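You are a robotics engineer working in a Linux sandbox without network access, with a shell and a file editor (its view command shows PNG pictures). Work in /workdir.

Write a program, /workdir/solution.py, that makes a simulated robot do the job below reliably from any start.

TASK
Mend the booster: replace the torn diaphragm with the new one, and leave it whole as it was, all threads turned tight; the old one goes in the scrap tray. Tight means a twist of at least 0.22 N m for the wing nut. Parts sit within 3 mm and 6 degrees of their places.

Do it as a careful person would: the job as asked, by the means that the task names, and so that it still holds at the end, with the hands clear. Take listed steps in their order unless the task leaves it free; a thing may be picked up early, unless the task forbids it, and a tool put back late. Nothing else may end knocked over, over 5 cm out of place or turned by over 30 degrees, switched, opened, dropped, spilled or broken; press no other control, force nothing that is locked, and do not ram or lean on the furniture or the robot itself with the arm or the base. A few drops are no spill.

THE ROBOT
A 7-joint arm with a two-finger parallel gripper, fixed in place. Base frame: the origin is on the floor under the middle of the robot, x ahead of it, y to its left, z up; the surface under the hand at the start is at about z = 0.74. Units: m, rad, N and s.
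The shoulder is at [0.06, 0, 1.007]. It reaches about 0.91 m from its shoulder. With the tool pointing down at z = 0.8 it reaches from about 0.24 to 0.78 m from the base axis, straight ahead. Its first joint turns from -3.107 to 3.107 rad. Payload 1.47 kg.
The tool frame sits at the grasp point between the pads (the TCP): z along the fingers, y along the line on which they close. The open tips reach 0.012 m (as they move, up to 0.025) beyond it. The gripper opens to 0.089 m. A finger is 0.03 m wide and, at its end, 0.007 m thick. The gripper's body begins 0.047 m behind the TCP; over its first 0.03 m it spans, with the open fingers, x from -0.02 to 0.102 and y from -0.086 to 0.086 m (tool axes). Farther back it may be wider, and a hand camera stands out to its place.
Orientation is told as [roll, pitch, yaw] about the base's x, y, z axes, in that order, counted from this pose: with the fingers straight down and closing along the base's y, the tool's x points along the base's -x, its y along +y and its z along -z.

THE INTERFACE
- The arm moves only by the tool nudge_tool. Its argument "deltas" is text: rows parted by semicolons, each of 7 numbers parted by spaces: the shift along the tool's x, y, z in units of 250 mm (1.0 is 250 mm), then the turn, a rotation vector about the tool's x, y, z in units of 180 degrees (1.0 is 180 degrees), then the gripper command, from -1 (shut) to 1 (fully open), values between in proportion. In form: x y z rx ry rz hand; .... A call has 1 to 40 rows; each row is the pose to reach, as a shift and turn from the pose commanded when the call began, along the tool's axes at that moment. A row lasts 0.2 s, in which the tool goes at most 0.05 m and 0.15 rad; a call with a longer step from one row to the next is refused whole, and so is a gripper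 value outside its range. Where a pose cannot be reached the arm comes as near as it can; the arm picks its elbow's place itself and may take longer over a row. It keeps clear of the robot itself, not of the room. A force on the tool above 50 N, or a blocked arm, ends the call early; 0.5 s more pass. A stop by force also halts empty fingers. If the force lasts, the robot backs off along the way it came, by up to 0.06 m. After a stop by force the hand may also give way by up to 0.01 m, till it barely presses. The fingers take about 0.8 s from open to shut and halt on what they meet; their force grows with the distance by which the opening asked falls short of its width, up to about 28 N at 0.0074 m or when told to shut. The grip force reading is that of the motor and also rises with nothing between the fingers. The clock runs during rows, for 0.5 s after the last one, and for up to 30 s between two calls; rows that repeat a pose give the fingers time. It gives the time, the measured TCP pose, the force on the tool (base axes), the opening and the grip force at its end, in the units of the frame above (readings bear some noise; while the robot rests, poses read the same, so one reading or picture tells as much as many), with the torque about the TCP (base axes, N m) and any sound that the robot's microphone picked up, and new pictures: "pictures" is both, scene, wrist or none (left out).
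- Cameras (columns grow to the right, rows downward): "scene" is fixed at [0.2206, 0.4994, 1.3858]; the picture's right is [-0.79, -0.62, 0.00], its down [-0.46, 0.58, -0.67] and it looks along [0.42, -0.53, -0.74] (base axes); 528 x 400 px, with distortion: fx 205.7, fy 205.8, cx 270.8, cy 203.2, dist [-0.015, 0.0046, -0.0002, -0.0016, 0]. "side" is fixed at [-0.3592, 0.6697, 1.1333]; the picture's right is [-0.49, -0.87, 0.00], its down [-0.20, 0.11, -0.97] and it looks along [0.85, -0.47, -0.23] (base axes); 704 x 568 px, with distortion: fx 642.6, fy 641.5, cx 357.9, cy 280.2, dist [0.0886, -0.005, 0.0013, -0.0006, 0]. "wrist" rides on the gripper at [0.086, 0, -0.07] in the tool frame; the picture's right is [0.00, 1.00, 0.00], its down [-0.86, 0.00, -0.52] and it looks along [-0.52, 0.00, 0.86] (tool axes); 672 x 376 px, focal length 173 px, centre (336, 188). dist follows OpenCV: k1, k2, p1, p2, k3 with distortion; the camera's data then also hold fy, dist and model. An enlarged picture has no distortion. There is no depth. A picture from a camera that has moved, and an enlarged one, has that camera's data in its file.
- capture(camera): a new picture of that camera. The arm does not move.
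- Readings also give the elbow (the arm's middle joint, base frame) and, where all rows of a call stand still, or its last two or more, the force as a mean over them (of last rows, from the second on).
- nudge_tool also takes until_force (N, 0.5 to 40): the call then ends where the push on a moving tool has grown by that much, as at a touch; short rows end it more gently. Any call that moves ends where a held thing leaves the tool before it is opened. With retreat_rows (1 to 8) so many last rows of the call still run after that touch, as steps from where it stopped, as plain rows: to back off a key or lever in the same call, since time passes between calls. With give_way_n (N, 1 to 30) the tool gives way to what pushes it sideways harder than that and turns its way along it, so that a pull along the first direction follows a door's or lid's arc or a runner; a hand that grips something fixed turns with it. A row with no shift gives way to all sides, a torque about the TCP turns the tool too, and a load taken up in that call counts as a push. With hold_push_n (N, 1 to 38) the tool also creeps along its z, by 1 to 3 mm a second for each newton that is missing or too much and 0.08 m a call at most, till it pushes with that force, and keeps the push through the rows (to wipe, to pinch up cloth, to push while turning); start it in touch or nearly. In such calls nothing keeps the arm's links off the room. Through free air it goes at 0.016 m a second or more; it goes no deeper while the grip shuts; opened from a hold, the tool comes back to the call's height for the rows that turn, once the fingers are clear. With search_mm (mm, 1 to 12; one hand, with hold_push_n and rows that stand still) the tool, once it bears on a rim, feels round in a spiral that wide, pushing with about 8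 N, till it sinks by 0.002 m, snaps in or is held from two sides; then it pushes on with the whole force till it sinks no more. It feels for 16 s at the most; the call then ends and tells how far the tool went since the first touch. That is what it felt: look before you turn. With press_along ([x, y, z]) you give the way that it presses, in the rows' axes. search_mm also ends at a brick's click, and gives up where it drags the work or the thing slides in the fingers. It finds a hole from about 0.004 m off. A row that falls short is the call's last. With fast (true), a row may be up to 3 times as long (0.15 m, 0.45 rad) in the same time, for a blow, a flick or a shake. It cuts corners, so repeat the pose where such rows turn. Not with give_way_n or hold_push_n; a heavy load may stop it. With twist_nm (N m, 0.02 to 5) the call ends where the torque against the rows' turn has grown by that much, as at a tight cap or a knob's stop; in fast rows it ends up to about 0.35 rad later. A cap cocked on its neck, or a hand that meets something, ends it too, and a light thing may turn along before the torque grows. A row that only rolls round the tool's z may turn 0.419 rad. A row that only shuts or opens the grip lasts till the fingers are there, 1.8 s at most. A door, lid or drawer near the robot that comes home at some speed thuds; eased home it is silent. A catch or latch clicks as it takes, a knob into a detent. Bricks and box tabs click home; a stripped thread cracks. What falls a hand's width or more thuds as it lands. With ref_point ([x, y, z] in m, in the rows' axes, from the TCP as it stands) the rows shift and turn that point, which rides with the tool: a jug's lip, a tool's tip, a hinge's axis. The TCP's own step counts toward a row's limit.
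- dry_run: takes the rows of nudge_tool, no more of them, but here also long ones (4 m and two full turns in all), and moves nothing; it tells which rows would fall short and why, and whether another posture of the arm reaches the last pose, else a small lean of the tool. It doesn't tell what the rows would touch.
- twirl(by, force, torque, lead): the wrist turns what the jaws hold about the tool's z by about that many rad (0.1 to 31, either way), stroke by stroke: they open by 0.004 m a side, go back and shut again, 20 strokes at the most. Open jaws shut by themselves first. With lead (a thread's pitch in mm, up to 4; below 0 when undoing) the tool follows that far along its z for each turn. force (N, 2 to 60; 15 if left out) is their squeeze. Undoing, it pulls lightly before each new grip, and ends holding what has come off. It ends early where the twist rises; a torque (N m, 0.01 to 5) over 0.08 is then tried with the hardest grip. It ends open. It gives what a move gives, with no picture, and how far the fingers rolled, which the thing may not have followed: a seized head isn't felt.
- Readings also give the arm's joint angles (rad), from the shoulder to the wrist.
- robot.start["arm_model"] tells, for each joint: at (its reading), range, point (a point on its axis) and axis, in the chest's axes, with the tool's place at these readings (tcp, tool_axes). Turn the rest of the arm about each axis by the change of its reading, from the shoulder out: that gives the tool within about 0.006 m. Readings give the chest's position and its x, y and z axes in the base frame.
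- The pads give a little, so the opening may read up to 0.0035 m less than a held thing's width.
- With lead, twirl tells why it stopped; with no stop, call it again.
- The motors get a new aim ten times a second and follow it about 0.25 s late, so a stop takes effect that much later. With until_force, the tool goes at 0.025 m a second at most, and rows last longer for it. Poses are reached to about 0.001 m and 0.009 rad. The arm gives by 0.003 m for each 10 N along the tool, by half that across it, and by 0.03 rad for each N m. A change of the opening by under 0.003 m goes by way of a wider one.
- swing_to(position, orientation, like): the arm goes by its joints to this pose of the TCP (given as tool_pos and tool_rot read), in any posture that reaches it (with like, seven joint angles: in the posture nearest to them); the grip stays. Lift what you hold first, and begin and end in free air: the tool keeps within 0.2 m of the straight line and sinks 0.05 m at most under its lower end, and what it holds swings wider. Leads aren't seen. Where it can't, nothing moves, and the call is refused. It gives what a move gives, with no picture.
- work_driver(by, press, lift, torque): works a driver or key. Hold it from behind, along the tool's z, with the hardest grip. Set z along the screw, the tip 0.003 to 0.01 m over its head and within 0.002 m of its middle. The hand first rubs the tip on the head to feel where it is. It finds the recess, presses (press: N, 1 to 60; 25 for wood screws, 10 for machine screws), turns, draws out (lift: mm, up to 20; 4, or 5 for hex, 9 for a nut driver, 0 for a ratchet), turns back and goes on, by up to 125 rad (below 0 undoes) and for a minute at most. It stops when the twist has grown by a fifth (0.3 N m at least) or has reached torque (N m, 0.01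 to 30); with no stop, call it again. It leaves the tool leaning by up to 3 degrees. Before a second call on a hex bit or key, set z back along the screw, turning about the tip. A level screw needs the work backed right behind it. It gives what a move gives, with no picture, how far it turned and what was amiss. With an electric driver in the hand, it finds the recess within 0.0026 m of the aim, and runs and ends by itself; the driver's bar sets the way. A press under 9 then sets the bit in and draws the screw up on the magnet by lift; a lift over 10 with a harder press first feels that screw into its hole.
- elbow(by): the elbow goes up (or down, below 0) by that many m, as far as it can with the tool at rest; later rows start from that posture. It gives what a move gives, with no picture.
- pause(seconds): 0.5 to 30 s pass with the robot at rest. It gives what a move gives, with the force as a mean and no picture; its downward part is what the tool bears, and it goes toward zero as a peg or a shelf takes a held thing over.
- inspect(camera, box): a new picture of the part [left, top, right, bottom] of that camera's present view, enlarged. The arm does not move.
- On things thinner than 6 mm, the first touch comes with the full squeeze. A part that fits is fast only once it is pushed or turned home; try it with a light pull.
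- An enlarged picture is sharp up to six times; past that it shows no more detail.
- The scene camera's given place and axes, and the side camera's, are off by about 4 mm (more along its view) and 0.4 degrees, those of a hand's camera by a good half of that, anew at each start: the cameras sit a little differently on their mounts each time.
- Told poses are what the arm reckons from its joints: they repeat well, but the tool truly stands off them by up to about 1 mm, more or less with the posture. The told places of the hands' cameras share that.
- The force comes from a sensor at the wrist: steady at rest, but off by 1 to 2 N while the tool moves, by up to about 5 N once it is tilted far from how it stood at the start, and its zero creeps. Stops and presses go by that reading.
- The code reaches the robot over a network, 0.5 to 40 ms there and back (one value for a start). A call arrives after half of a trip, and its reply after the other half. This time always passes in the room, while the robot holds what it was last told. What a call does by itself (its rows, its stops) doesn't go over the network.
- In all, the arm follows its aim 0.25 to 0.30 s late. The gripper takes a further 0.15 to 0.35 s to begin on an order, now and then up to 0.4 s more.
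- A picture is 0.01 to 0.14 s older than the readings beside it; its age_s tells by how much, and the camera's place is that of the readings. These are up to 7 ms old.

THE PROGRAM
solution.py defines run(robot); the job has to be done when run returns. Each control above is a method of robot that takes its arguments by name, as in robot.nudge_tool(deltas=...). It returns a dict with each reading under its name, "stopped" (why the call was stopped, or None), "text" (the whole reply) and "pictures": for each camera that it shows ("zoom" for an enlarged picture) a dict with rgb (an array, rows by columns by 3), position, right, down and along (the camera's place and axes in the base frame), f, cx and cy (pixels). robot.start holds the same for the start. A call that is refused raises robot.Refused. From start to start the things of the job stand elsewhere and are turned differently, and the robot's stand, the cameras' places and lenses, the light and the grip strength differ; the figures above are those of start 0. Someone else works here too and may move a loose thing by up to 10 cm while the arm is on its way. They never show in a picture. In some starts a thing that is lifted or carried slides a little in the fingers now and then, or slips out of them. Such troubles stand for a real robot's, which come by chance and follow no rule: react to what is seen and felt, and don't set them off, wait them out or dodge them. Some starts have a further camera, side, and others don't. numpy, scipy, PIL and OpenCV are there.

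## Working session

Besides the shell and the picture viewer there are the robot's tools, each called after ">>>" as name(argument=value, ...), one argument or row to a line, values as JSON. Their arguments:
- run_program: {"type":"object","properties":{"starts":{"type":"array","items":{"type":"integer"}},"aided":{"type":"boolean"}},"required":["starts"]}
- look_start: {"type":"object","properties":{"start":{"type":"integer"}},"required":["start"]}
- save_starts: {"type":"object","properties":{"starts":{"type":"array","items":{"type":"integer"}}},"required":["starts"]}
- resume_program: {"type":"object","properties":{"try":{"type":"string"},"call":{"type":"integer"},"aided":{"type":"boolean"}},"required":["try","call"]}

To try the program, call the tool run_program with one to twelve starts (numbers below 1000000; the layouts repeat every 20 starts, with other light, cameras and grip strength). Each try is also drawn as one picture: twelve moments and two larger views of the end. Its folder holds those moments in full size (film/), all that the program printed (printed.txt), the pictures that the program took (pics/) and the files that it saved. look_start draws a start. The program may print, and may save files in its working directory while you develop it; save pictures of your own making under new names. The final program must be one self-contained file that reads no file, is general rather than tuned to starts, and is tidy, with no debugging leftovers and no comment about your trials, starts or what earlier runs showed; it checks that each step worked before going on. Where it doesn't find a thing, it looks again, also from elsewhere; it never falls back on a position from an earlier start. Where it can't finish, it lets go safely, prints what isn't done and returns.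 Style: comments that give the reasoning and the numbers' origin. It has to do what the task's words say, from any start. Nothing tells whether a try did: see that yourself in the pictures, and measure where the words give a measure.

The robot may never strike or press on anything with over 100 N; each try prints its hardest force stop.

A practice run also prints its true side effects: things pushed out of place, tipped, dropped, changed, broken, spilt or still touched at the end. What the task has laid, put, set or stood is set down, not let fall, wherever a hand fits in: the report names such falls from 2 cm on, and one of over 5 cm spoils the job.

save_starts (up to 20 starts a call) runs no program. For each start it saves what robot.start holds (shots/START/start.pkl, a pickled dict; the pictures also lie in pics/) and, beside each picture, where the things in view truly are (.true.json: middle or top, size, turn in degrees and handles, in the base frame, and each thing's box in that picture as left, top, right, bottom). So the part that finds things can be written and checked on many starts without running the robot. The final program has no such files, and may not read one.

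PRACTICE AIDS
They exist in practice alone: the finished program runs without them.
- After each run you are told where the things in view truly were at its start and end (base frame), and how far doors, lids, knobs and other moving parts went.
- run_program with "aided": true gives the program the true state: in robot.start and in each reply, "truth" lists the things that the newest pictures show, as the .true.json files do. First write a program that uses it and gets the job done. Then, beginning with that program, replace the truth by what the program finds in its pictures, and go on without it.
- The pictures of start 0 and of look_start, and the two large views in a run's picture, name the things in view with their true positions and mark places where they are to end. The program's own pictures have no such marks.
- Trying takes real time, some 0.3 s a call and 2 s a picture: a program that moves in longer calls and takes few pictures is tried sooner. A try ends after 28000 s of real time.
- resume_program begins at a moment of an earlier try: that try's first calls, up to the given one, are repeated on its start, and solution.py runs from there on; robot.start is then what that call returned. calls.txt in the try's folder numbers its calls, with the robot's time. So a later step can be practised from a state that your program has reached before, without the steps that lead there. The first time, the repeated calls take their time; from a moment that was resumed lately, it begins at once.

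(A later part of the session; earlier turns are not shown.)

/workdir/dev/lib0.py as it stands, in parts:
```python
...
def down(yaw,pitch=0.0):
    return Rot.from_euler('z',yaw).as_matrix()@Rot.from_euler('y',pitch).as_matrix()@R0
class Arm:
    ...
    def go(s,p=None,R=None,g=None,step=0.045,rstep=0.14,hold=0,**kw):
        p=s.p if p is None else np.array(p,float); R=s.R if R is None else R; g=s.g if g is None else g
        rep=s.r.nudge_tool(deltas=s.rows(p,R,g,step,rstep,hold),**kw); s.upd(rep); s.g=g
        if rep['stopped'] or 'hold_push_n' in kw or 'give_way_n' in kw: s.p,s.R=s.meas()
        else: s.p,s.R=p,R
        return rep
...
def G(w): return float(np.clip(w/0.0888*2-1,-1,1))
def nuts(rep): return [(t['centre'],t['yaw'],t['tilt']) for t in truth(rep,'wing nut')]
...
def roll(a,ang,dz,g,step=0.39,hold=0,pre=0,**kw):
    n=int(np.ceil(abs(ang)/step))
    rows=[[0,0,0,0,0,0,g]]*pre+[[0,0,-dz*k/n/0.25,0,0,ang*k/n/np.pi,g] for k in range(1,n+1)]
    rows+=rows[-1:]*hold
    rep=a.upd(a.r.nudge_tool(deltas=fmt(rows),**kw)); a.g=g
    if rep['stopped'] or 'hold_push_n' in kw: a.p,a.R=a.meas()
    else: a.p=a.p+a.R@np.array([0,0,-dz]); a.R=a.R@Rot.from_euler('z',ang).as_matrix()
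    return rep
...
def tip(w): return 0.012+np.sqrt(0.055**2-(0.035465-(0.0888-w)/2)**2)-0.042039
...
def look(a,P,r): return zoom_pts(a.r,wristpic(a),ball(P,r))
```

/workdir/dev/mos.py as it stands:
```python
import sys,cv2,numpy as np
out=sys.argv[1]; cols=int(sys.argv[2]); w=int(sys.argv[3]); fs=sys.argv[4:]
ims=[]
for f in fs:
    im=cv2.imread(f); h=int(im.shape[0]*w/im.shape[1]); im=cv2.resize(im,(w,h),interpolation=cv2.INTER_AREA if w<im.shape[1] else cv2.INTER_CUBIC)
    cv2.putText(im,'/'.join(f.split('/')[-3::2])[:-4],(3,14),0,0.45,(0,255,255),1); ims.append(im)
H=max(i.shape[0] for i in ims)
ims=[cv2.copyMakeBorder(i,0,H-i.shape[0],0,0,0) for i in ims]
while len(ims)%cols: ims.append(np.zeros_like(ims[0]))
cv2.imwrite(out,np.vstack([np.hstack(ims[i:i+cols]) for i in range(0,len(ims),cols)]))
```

```bash
cd /workdir && sed -n '292,400p' runs/007_start0/calls.txt | tr '\n' ';'; python3 dev/mos.py v/a.png 3 672 runs/007_start0/pics/{347,352,363,368,383,388,402,408,422,424}_zoom.png 2>&1; ls runs/007_start0/pics | grep png | awk -F_ '$1>290'
```

```text
292 516.6 s nudge_tool;293 518.0 s nudge_tool;294 519.0 s nudge_tool;295 519.9 s nudge_tool;296 521.7 s nudge_tool;297 523.2 s nudge_tool;298 525.4 s nudge_tool;299 527.5 s nudge_tool;300 528.5 s nudge_tool;301 529.4 s nudge_tool;302 530.4 s nudge_tool;303 530.4 s inspect;304 531.9 s nudge_tool;305 533.4 s nudge_tool;306 534.8 s nudge_tool;307 534.8 s inspect;308 536.4 s nudge_tool;309 537.7 s nudge_tool;310 538.9 s nudge_tool;311 541.2 s nudge_tool;312 542.7 s nudge_tool;313 544.3 s nudge_tool;314 545.2 s nudge_tool;315 546.2 s nudge_tool;316 547.2 s nudge_tool;317 548.1 s nudge_tool;318 548.1 s inspect;319 550.1 s nudge_tool;320 551.3 s nudge_tool;321 552.5 s nudge_tool;322 553.6 s nudge_tool;323 553.7 s inspect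;324 555.6 s nudge_tool;325 557.0 s nudge_tool;326 558.0 s nudge_tool;327 558.9 s nudge_tool;328 559.9 s nudge_tool;329 560.8 s nudge_tool;330 562.6 s nudge_tool;331 564.1 s nudge_tool;332 566.1 s nudge_tool;333 567.1 s nudge_tool;334 568.0 s nudge_tool;335 569.0 s nudge_tool;336 569.9 s nudge_tool;337 570.0 s inspect;338 572.3 s nudge_tool;339 573.8 s nudge_tool;340 575.0 s nudge_tool;341 575.9 s nudge_tool;342 575.9 s inspect;343 577.5 s nudge_tool;344 578.9 s nudge_tool;345 579.8 s nudge_tool;346 580.8 s nudge_tool;347 581.7 s nudge_tool;348 582.7 s nudge_tool;349 584.5 s nudge_tool;350 586.0 s nudge_tool;351 587.7 s nudge_tool;352 588.7 s nudge_tool;353 589.6 s nudge_tool;354 590.6 s nudge_tool;355 591.5 s nudge_tool;356 591.6 s inspect;357 593.9 s nudge_tool;358 595.6 s nudge_tool;359 596.7 s nudge_tool;360 597.9 s nudge_tool;361 597.9 s inspect;362 599.3 s nudge_tool;363 600.6 s nudge_tool;364 601.6 s nudge_tool;365 602.5 s nudge_tool;366 603.5 s nudge_tool;367 604.5 s nudge_tool;368 606.4 s nudge_tool;369 608.0 s nudge_tool;370 610.1 s nudge_tool;371 611.9 s nudge_tool;372 612.8 s nudge_tool;373 613.8 s nudge_tool;374 614.7 s nudge_tool;375 614.8 s inspect;376 616.4 s nudge_tool;377 616.4 s inspect;335_wrist.png
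347_zoom.png
352_zoom.png
363_zoom.png
368_zoom.png
383_zoom.png
388_zoom.png
402_zoom.png
408_zoom.png
422_zoom.png
424_zoom.png
```

View /workdir/v/a.png

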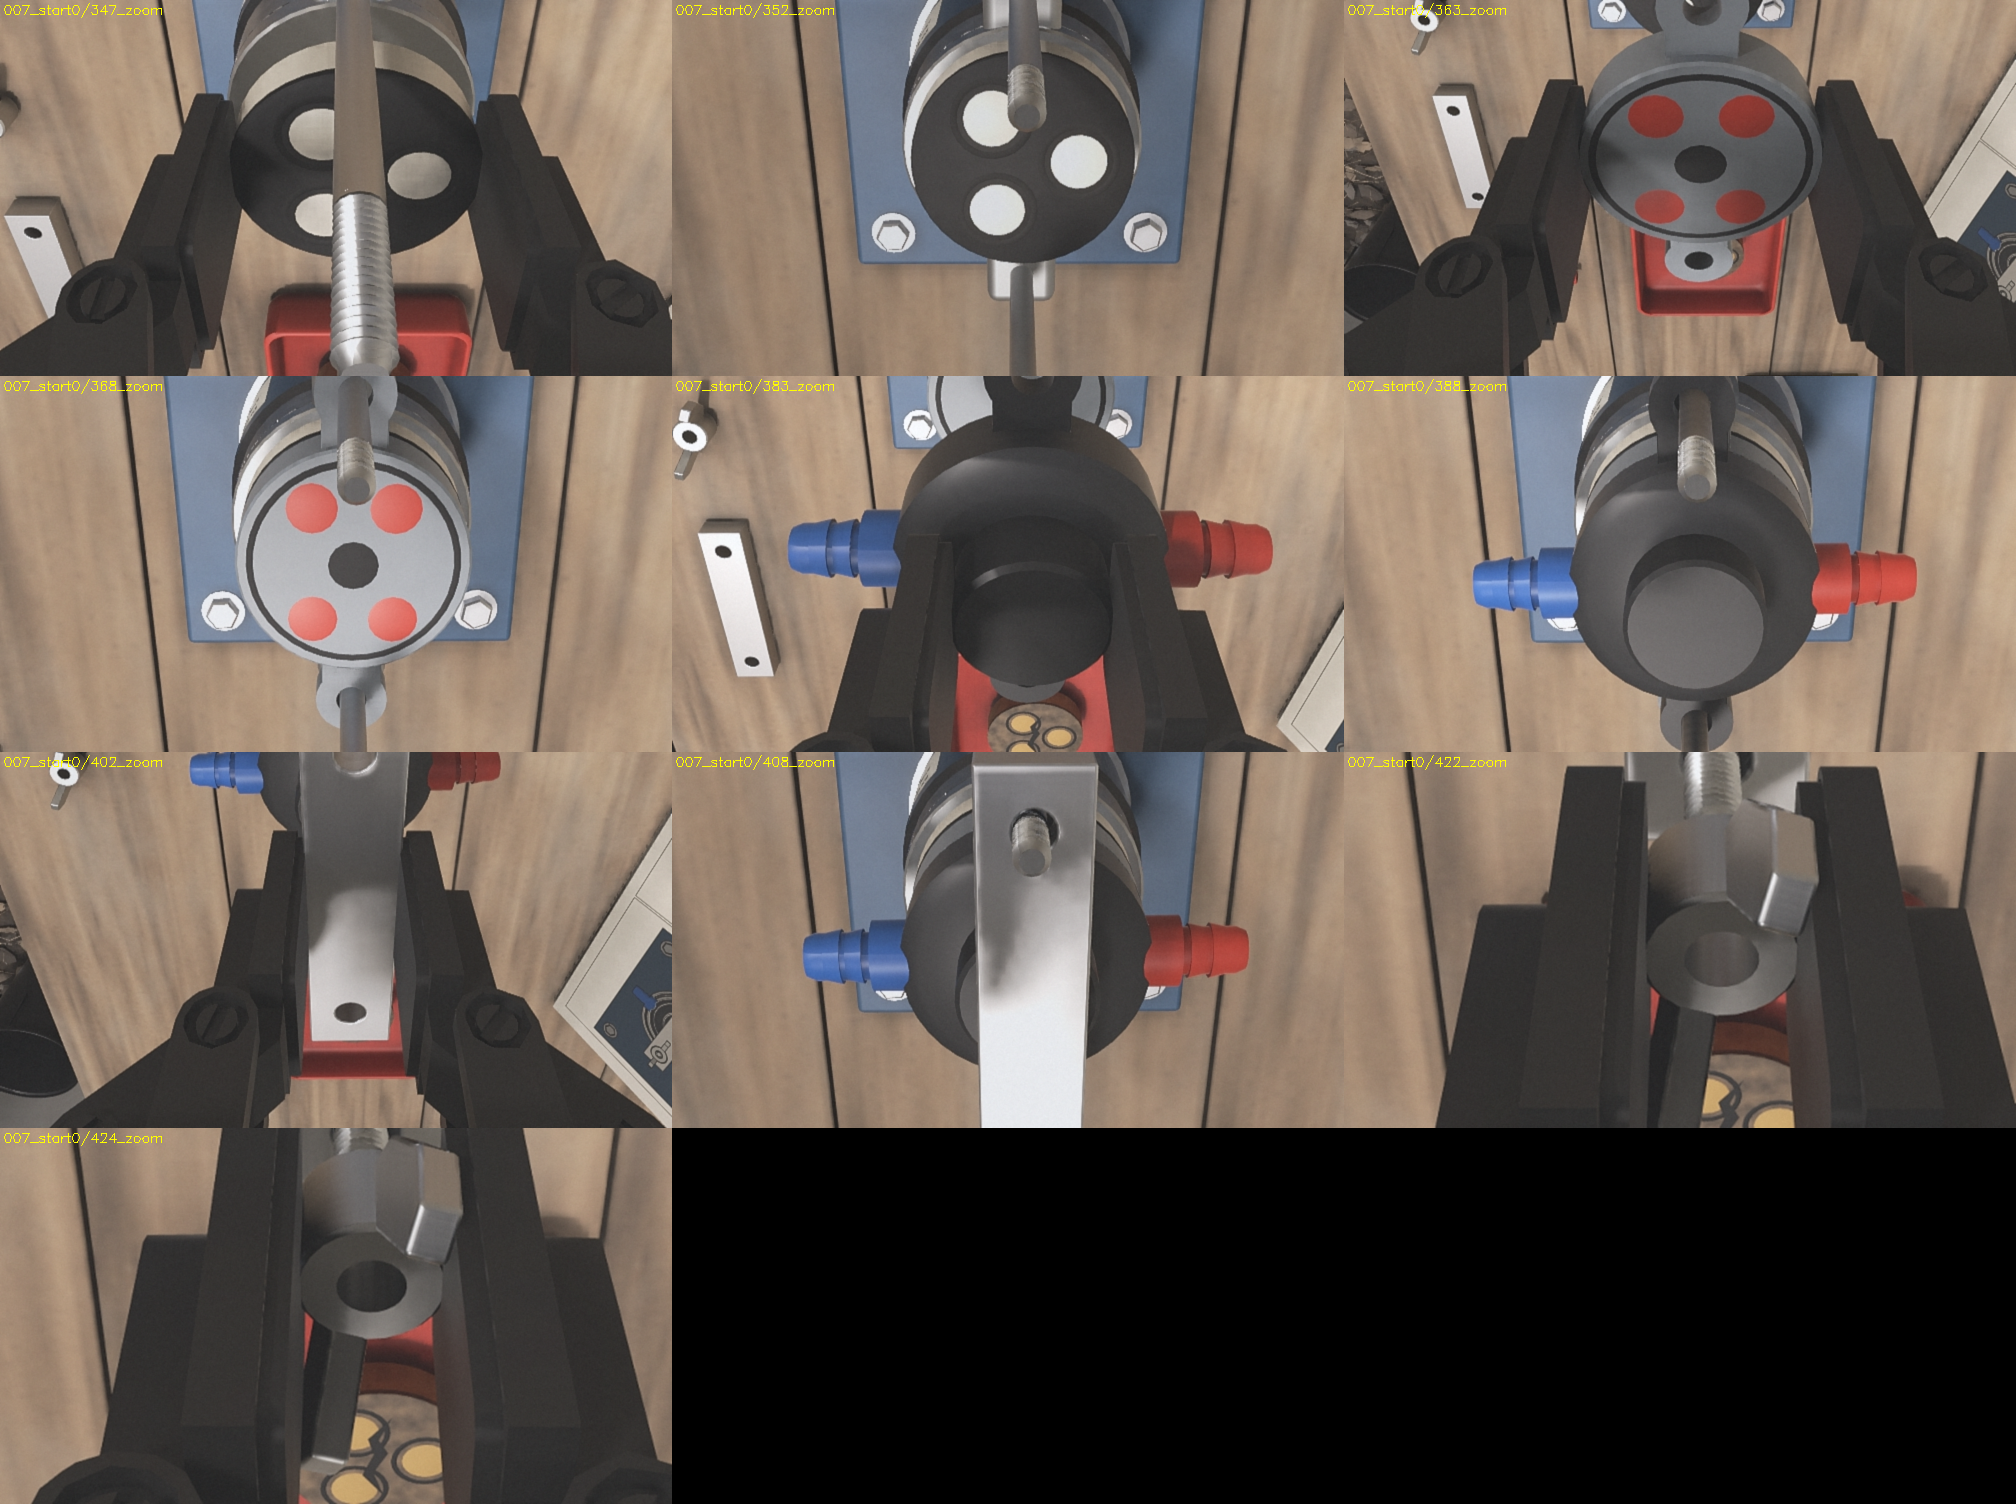

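```bash
cd /workdir && cat >> dev/lib0.py <<'EOF'
import re
_brief=brief
def brief(r): return re.sub(r'st=.*?\[',' [',_brief(r)).replace('; the commanded pose now lies on the row\'s line, as far along as the tool got','')
EOF
cat > dev/e7.py <<'EOF'
def run(robot):
    a=Arm(robot); a.g=-1
    C=np.array([0.3640,0.3644,0.]); psi=-np.pi/4; u=np.array([np.cos(psi),np.sin(psi),0]); n=np.array([-u[1],u[0],0])
    W=lambda x,y,z:C+x*u+y*n+z*Z
    R=down(psi); h=0.002+tip(0.052)
    def rel(r): 
        p=np.array(r['tool_pos'])-C; F=np.array(r.get('mean force') or r['force']); return 'u%.1f n%.1f zb%.1f F %.1f %.1f %.1f '%(p@u*1e3,p@n*1e3,(p[2]-h)*1e3,F@u,F@n,F[2])+brief(r).split(' j7 ')[1][:300]+' t%.1f'%r['time']
    # small step response in free air
    a.go(W(0,0,0.94),R,hold=1)
    for k in list(range(1,8))+list(range(6,-3,-1)):
        r=a.go(W(k*0.0003,0,0.94),R,hold=1); print('step',k*0.3,rel(r),r['joint angles'])
    for off in((0,0),(0.001,0)):
        a.go(W(*off,0.903+h),R,hold=1)
        for z in list(np.arange(0.899,0.874,-0.002))+list(np.arange(0.87,0.826,-0.008))+[0.828,0.826]:
            r=a.go(W(*off,z+h),R,hold=2); print('off',off,'%.3f'%z,rel(r))
            if r['force'][2]>14: break
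        a.go(W(*off,0.905+h),R,step=0.005)
    for off in((0.001,0),(0,0.0015),(-0.0015,-0.0015)):
      for kw in(dict(until_force=10),dict(hold_push_n=6),dict(hold_push_n=8,search_mm=3)):
        a.go(W(*off,0.901+h),R,hold=1)
        if 'until_force' in kw: r=a.go(W(*off,0.824+h),R,step=0.003,**kw)
        else: r=a.go(hold=29,**kw)
        print('off',off,kw,rel(r))
        a.go([a.p[0],a.p[1],0.905+h],R,step=0.005)
EOF
cat dev/lib0.py dev/e7.py > solution.py
```

```text
(no output)
```

>>> resume_program(
  try="007_start0",
  call=318,
)

```text
start 0: the program ran to its end; ended at 723 s after 90 calls; force stops 0; side effects: dp valves is still touched; picture: runs/008_start0/film.png
truly, at the start (base frame, m): diaphragm middle [0.189, 0.36, 0.749], turned 89.0 degrees; valve plate middle [0.364, 0.364, 0.837], turned -45.0 degrees; pump head middle [0.364, 0.364, 0.86], turned -45.0 degrees; clamp bar middle [0.364, 0.364, 0.881], turned -45.0 degrees; wing nut middle [0.339, 0.39, 0.897], turned -45.0 degrees; wing nut middle [0.39, 0.339, 0.897], turned -45.0 degrees; torn diaphragm middle [0.364, 0.364, 0.821], turned -45.0 degrees; scrap top [0.541, 0.202, 0.744], turned -45.0 degrees
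truly, at the end (base frame, m): diaphragm middle [0.364, 0.365, 0.821], turned 78.0 degrees; valve plate middle [0.364, 0.365, 0.911], turned -45.0 degrees; pump head middle [0.47, 0.074, 0.756], turned -45.0 degrees; clamp bar middle [0.377, 0.153, 0.745], turned -45.0 degrees; wing nut middle [0.266, 0.265, 0.751], turned 117.0 degrees; wing nut middle [0.307, 0.223, 0.751], turned 117.0 degrees; torn diaphragm middle [0.54, 0.201, 0.753], turned -45.0 degrees; scrap top [0.541, 0.202, 0.744], turned -45.0 degrees; scrap tray middle [0.541, 0.202, 0.752], turned -45.0 degrees; leaflet middle [0.613, 0.52, 0.873], turned -57.0 degrees
st=None t603.7
off (0.001, 0) 0.883 u1.3 n0.1 zb882.7 F 0.0 0.1 -0.1 -1.52 st=None t604.9
off (0.001, 0) 0.881 u1.3 n-0.1 zb880.6 F 0.0 0.1 -0.1 -1.53 st=None t606.0
off (0.001, 0) 0.879 u1.1 n-0.2 zb879.6 F -0.1 0.3 -0.3 -1.53 st=None t607.2
off (0.001, 0) 0.877 u1.2 n0.1 zb876.8 F 0.2 0.1 -0.4 -1.53 st=None t608.3
off (0.001, 0) 0.875 u1.1 n-0.1 zb874.7 F -0.2 0.0 -0.1 -1.53 st=None t609.5
off (0.001, 0) 0.870 u1.3 n-0.1 zb869.8 F -0.1 0.1 -0.2 -1.54 st=None t610.6
off (0.001, 0) 0.862 u1.2 n-0.2 zb862.4 F 0.0 0.2 -0.2 -1.54 st=None t611.8
off (0.001, 0) 0.854 u1.3 n-0.2 zb853.8 F -0.1 0.3 -0.2 -1.55 st=None t613.0
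off (0.001, 0) 0.846 u1.0 n0.0 zb846.3 F -0.0 -0.1 -0.2 -1.58 st=None t614.1
off (0.001, 0) 0.838 u1.2 n0.2 zb837.6 F -1.2 0.3 -0.3 -1.59 st=None t615.3
off (0.001, 0) 0.830 u1.3 n-0.0 zb830.1 F -0.8 -0.3 0.4 -1.60 st=None t616.4
off (0.001, 0) 0.828 u1.2 n0.2 zb830.1 F -0.0 -1.7 4.3 -1.60 st=None t617.6
off (0.001, 0) 0.826 u1.1 n0.4 zb830.0 F 0.2 -4.1 8.6 -1.60 st=None t618.8
off (0.001, 0) {'until_force': 10} u0.9 n0.1 zb830.3 F -0.2 -0.4 0.9 -1.58  [stopped in row 26: the force on the tool changed by as much as was asked] t629.4
off (0.001, 0) {'hold_push_n': 6} u1.0 n0.1 zb830.4 F -0.2 -0.1 0.1 -1.58 st=None t640.7
off (0.001, 0) {'hold_push_n': 8, 'search_mm': 3} u0.2 n-0.2 zb830.3 F -0.2 -0.2 6.0 -1.55  [the tool went since the first touch: [-0.001, 0.0004, -0.0001]] t666.3
off (0, 0.0015) {'until_force': 10} u-1.1 n1.6 zb895.2 F -0.2 -0.9 0.5 -1.51  [stopped in row 4: the force on the tool changed by as much as was asked] t672.9
off (0, 0.0015) {'hold_push_n': 6} u0.0 n1.1 zb894.6 F 0.7 -3.0 5.0 -1.51 st=None t681.4
off (0, 0.0015) {'hold_push_n': 8, 'search_mm': 3} u-0.2 n-0.2 zb830.2 F -0.0 -0.6 1.9 -1.55  [the tool went since the first touch: [-0.0012, -0.0011, -0.0647]] [stopped in row 29: it sank and bears again, or is held from two sides; the commanded pose is now the measured one] t689.8
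off (-0.0015, -0.0015) {'until_force': 10} u-0.1 n-0.8 zb830.2 F 2.5 -0.0 1.6 -1.54  [stopped in row 26: the force on the tool changed by as much as was asked] t700.3
off (-0.0015, -0.0015) {'hold_push_n': 6} u-2.7 n-0.8 zb895.7 F -0.2 -1.1 5.1 -1.49 st=None t711.3
off (-0.0015, -0.0015) {'hold_push_n': 8, 'search_mm': 3} u0.4 n0.1 zb830.3 F 0.4 0.2 1.4 -1.53  [the tool went since the first touch: [0.0012, 0.0005, -0.0636]] [stopped in row 28: it sank and bears again, or is held from two sides; the commanded pose is now the measured one] t719.4
```

```bash
cd /workdir && cut -c1-420 runs/008_start0/printed.txt
```

```text
step 0.3 u-0.3 n0.0 zb915.8 F 0.1 0.2 -0.2 -1.50 st=None t550.1 [1.51, 0.054, -0.642, 2.072, 0.033, 1.026, -1.501]
step 0.6 u0.8 n-0.1 zb915.5 F 0.3 0.1 -0.6 -1.50 st=None t551.0 [1.508, 0.052, -0.642, 2.073, 0.033, 1.025, -1.503]
step 0.8999999999999999 u0.7 n-0.1 zb915.5 F -0.1 0.2 -0.6 -1.50 st=None t552.0 [1.508, 0.052, -0.642, 2.073, 0.033, 1.025, -1.503]
step 1.2 u0.7 n-0.1 zb915.5 F 0.2 0.2 -0.7 -1.50 st=None t553.0 [1.508, 0.052, -0.642, 2.073, 0.033, 1.025, -1.503]
step 1.5 u2.0 n-0.4 zb915.5 F -0.1 0.1 -0.3 -1.50 st=None t553.9 [1.506, 0.052, -0.642, 2.073, 0.033, 1.025, -1.504]
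step 1.7999999999999998 u1.9 n-0.4 zb915.5 F 0.0 0.0 -0.3 -1.50 st=None t554.9 [1.506, 0.052, -0.642, 2.073, 0.033, 1.025, -1.504]
step 2.1 u1.9 n-0.4 zb915.5 F -0.1 -0.2 -0.5 -1.50 st=None t555.8 [1.506, 0.052, -0.642, 2.073, 0.033, 1.025, -1.504]
step 1.7999999999999998 u1.9 n-0.4 zb915.5 F -0.2 -0.2 -0.3 -1.50 st=None t556.8 [1.506, 0.052, -0.642, 2.073, 0.033, 1.025, -1.504]
step 1.5 u1.9 n-0.4 zb915.5 F -0.0 -0.3 -0.2 -1.50 st=None t557.7 [1.506, 0.052, -0.642, 2.073, 0.033, 1.025, -1.504]
step 1.2 u1.9 n-0.4 zb915.5 F -0.1 0.0 -0.2 -1.50 st=None t558.7 [1.506, 0.052, -0.642, 2.073, 0.033, 1.025, -1.504]
step 0.8999999999999999 u0.6 n-0.1 zb916.4 F 0.0 0.0 0.0 -1.50 st=None t559.6 [1.508, 0.051, -0.642, 2.072, 0.031, 1.028, -1.503]
step 0.6 u0.7 n-0.1 zb916.3 F -0.1 -0.1 -0.4 -1.50 st=None t560.6 [1.508, 0.052, -0.642, 2.072, 0.031, 1.028, -1.503]
step 0.3 u0.8 n-0.1 zb916.3 F 0.4 -0.0 0.0 -1.50 st=None t561.6 [1.508, 0.052, -0.642, 2.072, 0.031, 1.028, -1.503]
step 0.0 u-0.4 n-0.1 zb916.0 F 0.1 0.2 -0.3 -1.50 st=None t562.5 [1.508, 0.052, -0.641, 2.072, 0.033, 1.026, -1.501]
step -0.3 u-0.3 n-0.1 zb916.1 F 0.0 0.1 -0.1 -1.50 st=None t563.5 [1.508, 0.052, -0.641, 2.072, 0.033, 1.026, -1.501]
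step -0.6 u-0.3 n-0.1 zb916.0 F -0.1 0.1 -0.4 -1.50 st=None t564.4 [1.508, 0.052, -0.641, 2.072, 0.033, 1.026, -1.501]
off (0, 0) 0.899 u0.0 n0.3 zb898.8 F 0.1 -0.1 -0.2 -1.51 st=None t566.6
off (0, 0) 0.897 u0.0 n0.1 zb896.6 F 0.0 0.0 -0.2 -1.52 st=None t567.7
off (0, 0) 0.895 u-0.1 n0.1 zb895.6 F 0.0 -0.1 -0.3 -1.52 st=None t568.9
off (0, 0) 0.893 u-0.2 n0.2 zb892.9 F 0.1 0.2 -0.1 -1.52 st=None t570.0
off (0, 0) 0.891 u-0.1 n0.1 zb890.9 F -0.0 0.1 -0.3 -1.52 st=None t571.2
off (0, 0) 0.889 u0.0 n0.1 zb888.7 F 0.1 0.1 -0.2 -1.52 st=None t572.4
off (0, 0) 0.887 u0.0 n0.3 zb886.4 F 0.2 -0.1 -0.2 -1.52 st=None t573.5
off (0, 0) 0.885 u0.0 n0.3 zb885.3 F 0.2 -0.1 -0.3 -1.52 st=None t574.7
off (0, 0) 0.883 u-0.1 n0.1 zb883.3 F 0.2 -0.1 -0.4 -1.53 st=None t575.8
off (0, 0) 0.881 u0.0 n0.1 zb881.1 F 0.1 0.0 -0.4 -1.53 st=None t577.0
off (0, 0) 0.879 u-0.1 n0.1 zb878.8 F 0.0 -0.2 -0.3 -1.53 st=None t578.1
off (0, 0) 0.877 u-0.1 n0.2 zb877.1 F 0.2 -0.1 0.2 -1.53 st=None t579.3
off (0, 0) 0.875 u0.0 n0.0 zb874.9 F 0.2 -0.4 0.1 -1.54 st=None t580.5
off (0, 0) 0.870 u0.1 n-0.0 zb870.3 F 0.1 -0.0 -0.1 -1.54 st=None t581.6
off (0, 0) 0.862 u0.4 n0.1 zb862.4 F 0.1 0.1 -0.2 -1.55 st=None t582.8
off (0, 0) 0.854 u0.2 n0.1 zb854.1 F 0.1 0.1 -0.3 -1.56 st=None t583.9
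off (0, 0) 0.846 u0.2 n0.2 zb845.7 F 0.0 0.1 -0.3 -1.57 st=None t585.1
off (0, 0) 0.838 u0.4 n0.3 zb838.1 F 0.2 0.0 -0.4 -1.58 st=None t586.2
off (0, 0) 0.830 u0.4 n0.4 zb830.4 F 0.0 0.1 0.7 -1.59 st=None t587.4
off (0, 0) 0.828 u0.4 n0.4 zb830.4 F 0.3 -1.5 4.5 -1.59 st=None t588.6
off (0, 0) 0.826 u0.4 n0.6 zb830.3 F 0.5 -3.7 8.7 -1.59 st=None t589.7
off (0.001, 0) 0.899 u1.4 n0.6 zb899.1 F 0.0 0.2 -0.2 -1.51 st=None t595.6
off (0.001, 0) 0.897 u1.6 n0.6 zb896.8 F -0.0 0.0 -0.3 -1.51 st=None t596.8
off (0.001, 0) 0.895 u1.2 n-0.2 zb895.0 F -0.2 0.2 0.0 -1.51 st=None t597.9
off (0.001, 0) 0.893 u1.3 n-0.5 zb893.0 F 0.0 0.1 -0.2 -1.52 st=None t599.1
off (0.001, 0) 0.891 u1.2 n-0.4 zb890.8 F 0.1 0.1 -0.3 -1.52 st=None t600.2
off (0.001, 0) 0.889 u1.4 n-0.3 zb889.4 F 0.2 0.2 -0.0 -1.52 st=None t601.4
off (0.001, 0) 0.887 u1.1 n-0.0 zb887.2 F -0.0 0.2 0.1 -1.52 st=None t602.5
off (0.001, 0) 0.885 u1.4 n-0.1 zb885.0 F -0.0 0.1 -0.2 -1.52 st=None t603.7
off (0.001, 0) 0.883 u1.3 n0.1 zb882.7 F 0.0 0.1 -0.1 -1.52 st=None t604.9
off (0.001, 0) 0.881 u1.3 n-0.1 zb880.6 F 0.0 0.1 -0.1 -1.53 st=None t606.0
off (0.001, 0) 0.879 u1.1 n-0.2 zb879.6 F -0.1 0.3 -0.3 -1.53 st=None t607.2
off (0.001, 0) 0.877 u1.2 n0.1 zb876.8 F 0.2 0.1 -0.4 -1.53 st=None t608.3
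off (0.001, 0) 0.875 u1.1 n-0.1 zb874.7 F -0.2 0.0 -0.1 -1.53 st=None t609.5
off (0.001, 0) 0.870 u1.3 n-0.1 zb869.8 F -0.1 0.1 -0.2 -1.54 st=None t610.6
off (0.001, 0) 0.862 u1.2 n-0.2 zb862.4 F 0.0 0.2 -0.2 -1.54 st=None t611.8
off (0.001, 0) 0.854 u1.3 n-0.2 zb853.8 F -0.1 0.3 -0.2 -1.55 st=None t613.0
off (0.001, 0) 0.846 u1.0 n0.0 zb846.3 F -0.0 -0.1 -0.2 -1.58 st=None t614.1
off (0.001, 0) 0.838 u1.2 n0.2 zb837.6 F -1.2 0.3 -0.3 -1.59 st=None t615.3
off (0.001, 0) 0.830 u1.3 n-0.0 zb830.1 F -0.8 -0.3 0.4 -1.60 st=None t616.4
off (0.001, 0) 0.828 u1.2 n0.2 zb830.1 F -0.0 -1.7 4.3 -1.60 st=None t617.6
off (0.001, 0) 0.826 u1.1 n0.4 zb830.0 F 0.2 -4.1 8.6 -1.60 st=None t618.8
off (0.001, 0) {'until_force': 10} u0.9 n0.1 zb830.3 F -0.2 -0.4 0.9 -1.58  [stopped in row 26: the force on the tool changed by as much as was asked] t629.4
off (0.001, 0) {'hold_push_n': 6} u1.0 n0.1 zb830.4 F -0.2 -0.1 0.1 -1.58 st=None t640.7
off (0.001, 0) {'hold_push_n': 8, 'search_mm': 3} u0.2 n-0.2 zb830.3 F -0.2 -0.2 6.0 -1.55  [the tool went since the first touch: [-0.001, 0.0004, -0.0001]] t666.3
off (0, 0.0015) {'until_force': 10} u-1.1 n1.6 zb895.2 F -0.2 -0.9 0.5 -1.51  [stopped in row 4: the force on the tool changed by as much as was asked] t672.9
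off (0, 0.0015) {'hold_push_n': 6} u0.0 n1.1 zb894.6 F 0.7 -3.0 5.0 -1.51 st=None t681.4
off (0, 0.0015) {'hold_push_n': 8, 'search_mm': 3} u-0.2 n-0.2 zb830.2 F -0.0 -0.6 1.9 -1.55  [the tool went since the first touch: [-0.0012, -0.0011, -0.0647]] [stopped in row 29: it sank and bears again, or is held from two sides; the commanded pose is now the measured one] t689.8
off (-0.0015, -0.0015) {'until_force': 10} u-0.1 n-0.8 zb830.2 F 2.5 -0.0 1.6 -1.54  [stopped in row 26: the force on the tool changed by as much as was asked] t700.3
off (-0.0015, -0.0015) {'hold_push_n': 6} u-2.7 n-0.8 zb895.7 F -0.2 -1.1 5.1 -1.49 st=None t711.3
off (-0.0015, -0.0015) {'hold_push_n': 8, 'search_mm': 3} u0.4 n0.1 zb830.3 F 0.4 0.2 1.4 -1.53  [the tool went since the first touch: [0.0012, 0.0005, -0.0636]] [stopped in row 28: it sank and bears again, or is held from two sides; the commanded pose is now the measured one] t719.4
```

```bash
cd /workdir && cat > dev/e8.py <<'EOF'
def run(robot):
    a=Arm(robot); a.g=-1
    C=np.array([0.3640,0.3644,0.]); psi=-np.pi/4; u=np.array([np.cos(psi),np.sin(psi),0]); n=np.array([-u[1],u[0],0])
    W=lambda x,y,z:C+x*u+y*n+z*Z
    R=down(psi); h=0.0275
    def rel(r): 
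        p=np.array(r['tool_pos'])-C; F=np.array(r.get('mean force') or r['force']); return 'u%.1f n%.1f zb%.1f yaw%.3f F %.1f %.1f %.1f Tz %.3f w%.1f '%(p@u*1e3,p@n*1e3,(p[2]-h)*1e3,r['tool_rot'][2],F@u,F@n,F[2],r['wrist_torque'][2],r['opening']*1e3)+brief(r).split(' j7 ')[1][:300]+' t%.1f'%r['time']
    def nut(): 
        r=look(a,W(0.036,0,0.905),0.025); return [x for x in nuts(r) if x[0][2]>0.85]
    a.go(W(0.036,0,0.902+h),R,hold=1)
    for z in np.arange(0.899,0.886,-0.001):
        r=a.go(W(0.036,0,z+h),R,hold=2); print('%.3f'%z,rel(r))
        if r['force'][2]>8: break
    print(nut())
    a.go(W(0.036,0,0.900+h),R,hold=1)
    r=a.go(hold=29,hold_push_n=8,search_mm=3); print(rel(r),nut())
    p=a.p.copy()
    a.go(p-Z*0.001,R)
    for k in range(4):
        r=roll(a,np.pi/4,-0.000125,-1,hold=2); print('roll',rel(r))
    r=a.go(a.p+Z*0.004,hold=2); print('pull',rel(r),nut()); a.go(a.p-Z*0.004)
    r=roll(a,np.pi/2,-0.00025,-1,hold=2); print('roll',rel(r))
    r=a.go(a.p+Z*0.004,hold=2); print('pull',rel(r),nut()); a.go(a.p-Z*0.004)
    for k in range(18):
        a.go(g=G(0.046)); roll(a,-np.pi,0,G(0.046),hold=1); a.go(g=-1)
        r=roll(a,np.pi,-0.0005,-1,hold=2,twist_nm=0.15); print(k,rel(r),nut() if k%3==0 or r['stopped'] else '')
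        if r['stopped']: break
    for k in range(12):
        r=roll(a,0.06,0,-1,hold=3); print('tight',rel(r))
        if abs(r['wrist_torque'][2])>0.4: break
    print(nut())
EOF
cat dev/lib0.py dev/e8.py > solution.py
```

```text
(no output)
```

>>> resume_program(
  try="007_start0",
  call=377,
  aided=true,
)

```text
start 0: the program ran to its end; ended at 697 s after 53 calls; force stops 0; side effects: dp bar is still touched; dp nut1 is still touched; picture: runs/009_start0/film.png
truly, at the start (base frame, m): diaphragm middle [0.189, 0.36, 0.749], turned 89.0 degrees; valve plate middle [0.364, 0.364, 0.837], turned -45.0 degrees; pump head middle [0.364, 0.364, 0.86], turned -45.0 degrees; clamp bar middle [0.364, 0.364, 0.881], turned -45.0 degrees; wing nut middle [0.339, 0.39, 0.897], turned -45.0 degrees; wing nut middle [0.39, 0.339, 0.897], turned -45.0 degrees; torn diaphragm middle [0.364, 0.364, 0.821], turned -45.0 degrees; scrap top [0.541, 0.202, 0.744], turned -45.0 degrees
truly, at the end (base frame, m): diaphragm middle [0.364, 0.365, 0.821], turned 78.0 degrees; valve plate middle [0.364, 0.365, 0.837], turned -46.0 degrees; pump head middle [0.364, 0.365, 0.86], turned -44.0 degrees; clamp bar middle [0.365, 0.365, 0.881], turned -45.0 degrees; wing nut middle [0.266, 0.265, 0.751], turned 117.0 degrees; wing nut middle [0.39, 0.339, 0.901], turned -57.0 degrees; torn diaphragm middle [0.54, 0.201, 0.753], turned -45.0 degrees; scrap top [0.541, 0.202, 0.744], turned -45.0 degrees; scrap tray middle [0.541, 0.202, 0.752], turned -45.0 degrees; leaflet middle [0.613, 0.52, 0.873], turned -57.0 degrees
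892.1 yaw-0.783 F -2.7 -3.3 5.7 Tz 0.000 w14.4 -1.59 st=None t630.1
0.888 u35.5 n-0.4 zb892.1 yaw-0.782 F -2.8 -4.3 7.6 Tz 0.000 w14.4 -1.59 st=None t631.3
0.887 u35.5 n-0.4 zb892.1 yaw-0.784 F -2.6 -5.3 9.4 Tz 0.000 w14.4 -1.59 st=None t632.4
[([0.39, 0.339, 0.903], 117.0, 0)]
u35.8 n-0.6 zb892.0 yaw-0.778 F -0.3 0.0 7.0 Tz 0.000 w14.4 -1.60  [the tool went since the first touch: [0.0, -0.0007, -0.0003]] t651.0 [([0.39, 0.338, 0.903], 117.0, 1)]
roll u35.4 n-0.4 zb891.7 yaw-1.566 F -8.1 7.6 8.2 Tz 0.030 w14.4 -0.81 st=None t653.3
roll u35.3 n-0.4 zb891.6 yaw-2.355 F -8.2 7.7 8.0 Tz 0.030 w14.4 -0.02 st=None t654.9
roll u35.4 n-0.5 zb891.4 yaw-3.140 F -8.2 7.6 7.7 Tz 0.040 w14.4 0.77 st=None t656.4
roll u35.4 n-0.4 zb891.2 yaw2.363 F -9.1 7.8 8.1 Tz 0.040 w14.4 1.53 st=None t658.0
pull u35.4 n-0.4 zb891.2 yaw2.363 F -8.3 11.7 0.1 Tz 0.030 w14.4 1.53 st=None t659.2 [([0.39, 0.339, 0.902], -63.0, 0)]
roll u35.7 n-0.4 zb890.9 yaw0.789 F -7.9 6.7 10.0 Tz 0.030 w14.4 3.05 st=None t662.2
pull u35.7 n-0.4 zb890.9 yaw0.789 F -8.2 11.0 1.0 Tz 0.020 w14.4 3.06 st=None t663.4 [([0.39, 0.339, 0.902], -153.0, 0)]
0 u35.4 n1.8 zb884.6 yaw0.789 F -8.2 19.9 -1.3 Tz 0.010 w14.4 3.06 st=None t673.6 [([0.39, 0.339, 0.902], 28.0, 0)]
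1 u32.7 n-3.3 zb883.8 yaw3.142 F -0.4 4.2 0.0 Tz -0.030 w14.4 0.76  [stopped in row 4: the torque grew by the amount asked; the commanded pose is now the measured one] t680.6 [([0.39, 0.339, 0.901], -14.0, 0)]
tight u32.5 n-3.1 zb883.8 yaw3.093 F -0.4 3.6 0.2 Tz 0.080 w14.4 0.81 st=None t682.0
tight u32.3 n-2.9 zb883.8 yaw3.026 F -0.4 3.6 -0.0 Tz 0.080 w14.4 0.87 st=None t683.4
tight u31.7 n-2.7 zb883.7 yaw2.967 F -0.3 3.8 0.3 Tz 0.090 w14.4 0.94 st=None t684.7
tight u31.6 n-2.6 zb883.7 yaw2.906 F -0.3 6.1 0.1 Tz 0.080 w14.4 0.99 st=None t686.1
tight u31.4 n-2.3 zb883.7 yaw2.845 F -0.2 6.4 0.3 Tz 0.090 w14.4 1.06 st=None t687.4
tight u31.6 n-2.1 zb883.9 yaw2.787 F -1.7 6.3 0.2 Tz 0.080 w14.4 1.11 st=None t688.8
tight u31.5 n-1.8 zb883.8 yaw2.728 F -1.8 6.0 0.3 Tz 0.080 w14.4 1.17 st=None t690.1
tight u31.5 n-1.6 zb883.8 yaw2.672 F -1.6 6.6 0.1 Tz 0.100 w14.4 1.23 st=None t691.5
tight u31.4 n-1.4 zb883.5 yaw2.609 F -1.5 8.7 0.1 Tz 0.100 w14.4 1.29 st=None t692.9
tight u31.3 n-1.2 zb883.5 yaw2.549 F -1.5 9.0 0.5 Tz 0.090 w14.4 1.35 st=None t694.2
tight u31.2 n-0.9 zb883.5 yaw2.487 F -1.5 8.7 0.4 Tz 0.080 w14.4 1.41 st=None t695.6
tight u31.2 n-0.9 zb883.7 yaw2.426 F -1.6 9.0 0.1 Tz 0.070 w14.4 1.47 st=None t696.9
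[([0.39, 0.339, 0.901], -57.0, 0)]
```

```bash
cd /workdir && cut -c1-420 runs/009_start0/printed.txt
```

```text
0.899 u35.9 n0.3 zb898.8 yaw-0.783 F 0.1 0.1 -0.0 Tz 0.000 w14.4 -1.59 st=None t618.5
0.898 u35.7 n0.1 zb897.7 yaw-0.783 F -0.0 0.3 0.1 Tz -0.010 w14.4 -1.59 st=None t619.7
0.897 u35.7 n0.2 zb896.6 yaw-0.783 F -0.2 0.2 0.2 Tz -0.010 w14.4 -1.59 st=None t620.8
0.896 u35.7 n0.2 zb896.7 yaw-0.783 F -0.1 0.3 -0.0 Tz 0.000 w14.4 -1.59 st=None t622.0
0.895 u35.7 n0.2 zb895.4 yaw-0.783 F -0.2 -0.1 0.2 Tz 0.000 w14.4 -1.59 st=None t623.1
0.894 u35.6 n0.1 zb894.6 yaw-0.783 F -0.1 -0.0 0.2 Tz 0.000 w14.4 -1.59 st=None t624.3
0.893 u35.9 n-0.2 zb893.3 yaw-0.783 F -1.1 0.1 0.1 Tz -0.010 w14.4 -1.59 st=None t625.5
0.892 u35.5 n-0.4 zb892.1 yaw-0.783 F -1.6 -0.0 0.0 Tz -0.010 w14.4 -1.59 st=None t626.6
0.891 u35.5 n-0.4 zb892.1 yaw-0.783 F -2.6 -1.0 2.0 Tz -0.020 w14.4 -1.59 st=None t627.8
0.890 u35.5 n-0.4 zb892.1 yaw-0.783 F -2.7 -2.4 3.9 Tz 0.010 w14.4 -1.59 st=None t628.9
0.889 u35.5 n-0.4 zb892.1 yaw-0.783 F -2.7 -3.3 5.7 Tz 0.000 w14.4 -1.59 st=None t630.1
0.888 u35.5 n-0.4 zb892.1 yaw-0.782 F -2.8 -4.3 7.6 Tz 0.000 w14.4 -1.59 st=None t631.3
0.887 u35.5 n-0.4 zb892.1 yaw-0.784 F -2.6 -5.3 9.4 Tz 0.000 w14.4 -1.59 st=None t632.4
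[([0.39, 0.339, 0.903], 117.0, 0)]
u35.8 n-0.6 zb892.0 yaw-0.778 F -0.3 0.0 7.0 Tz 0.000 w14.4 -1.60  [the tool went since the first touch: [0.0, -0.0007, -0.0003]] t651.0 [([0.39, 0.338, 0.903], 117.0, 1)]
roll u35.4 n-0.4 zb891.7 yaw-1.566 F -8.1 7.6 8.2 Tz 0.030 w14.4 -0.81 st=None t653.3
roll u35.3 n-0.4 zb891.6 yaw-2.355 F -8.2 7.7 8.0 Tz 0.030 w14.4 -0.02 st=None t654.9
roll u35.4 n-0.5 zb891.4 yaw-3.140 F -8.2 7.6 7.7 Tz 0.040 w14.4 0.77 st=None t656.4
roll u35.4 n-0.4 zb891.2 yaw2.363 F -9.1 7.8 8.1 Tz 0.040 w14.4 1.53 st=None t658.0
pull u35.4 n-0.4 zb891.2 yaw2.363 F -8.3 11.7 0.1 Tz 0.030 w14.4 1.53 st=None t659.2 [([0.39, 0.339, 0.902], -63.0, 0)]
roll u35.7 n-0.4 zb890.9 yaw0.789 F -7.9 6.7 10.0 Tz 0.030 w14.4 3.05 st=None t662.2
pull u35.7 n-0.4 zb890.9 yaw0.789 F -8.2 11.0 1.0 Tz 0.020 w14.4 3.06 st=None t663.4 [([0.39, 0.339, 0.902], -153.0, 0)]
0 u35.4 n1.8 zb884.6 yaw0.789 F -8.2 19.9 -1.3 Tz 0.010 w14.4 3.06 st=None t673.6 [([0.39, 0.339, 0.902], 28.0, 0)]
1 u32.7 n-3.3 zb883.8 yaw3.142 F -0.4 4.2 0.0 Tz -0.030 w14.4 0.76  [stopped in row 4: the torque grew by the amount asked; the commanded pose is now the measured one] t680.6 [([0.39, 0.339, 0.901], -14.0, 0)]
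tight u32.5 n-3.1 zb883.8 yaw3.093 F -0.4 3.6 0.2 Tz 0.080 w14.4 0.81 st=None t682.0
tight u32.3 n-2.9 zb883.8 yaw3.026 F -0.4 3.6 -0.0 Tz 0.080 w14.4 0.87 st=None t683.4
tight u31.7 n-2.7 zb883.7 yaw2.967 F -0.3 3.8 0.3 Tz 0.090 w14.4 0.94 st=None t684.7
tight u31.6 n-2.6 zb883.7 yaw2.906 F -0.3 6.1 0.1 Tz 0.080 w14.4 0.99 st=None t686.1
tight u31.4 n-2.3 zb883.7 yaw2.845 F -0.2 6.4 0.3 Tz 0.090 w14.4 1.06 st=None t687.4
tight u31.6 n-2.1 zb883.9 yaw2.787 F -1.7 6.3 0.2 Tz 0.080 w14.4 1.11 st=None t688.8
tight u31.5 n-1.8 zb883.8 yaw2.728 F -1.8 6.0 0.3 Tz 0.080 w14.4 1.17 st=None t690.1
tight u31.5 n-1.6 zb883.8 yaw2.672 F -1.6 6.6 0.1 Tz 0.100 w14.4 1.23 st=None t691.5
tight u31.4 n-1.4 zb883.5 yaw2.609 F -1.5 8.7 0.1 Tz 0.100 w14.4 1.29 st=None t692.9
tight u31.3 n-1.2 zb883.5 yaw2.549 F -1.5 9.0 0.5 Tz 0.090 w14.4 1.35 st=None t694.2
tight u31.2 n-0.9 zb883.5 yaw2.487 F -1.5 8.7 0.4 Tz 0.080 w14.4 1.41 st=None t695.6
tight u31.2 n-0.9 zb883.7 yaw2.426 F -1.6 9.0 0.1 Tz 0.070 w14.4 1.47 st=None t696.9
[([0.39, 0.339, 0.901], -57.0, 0)]
```

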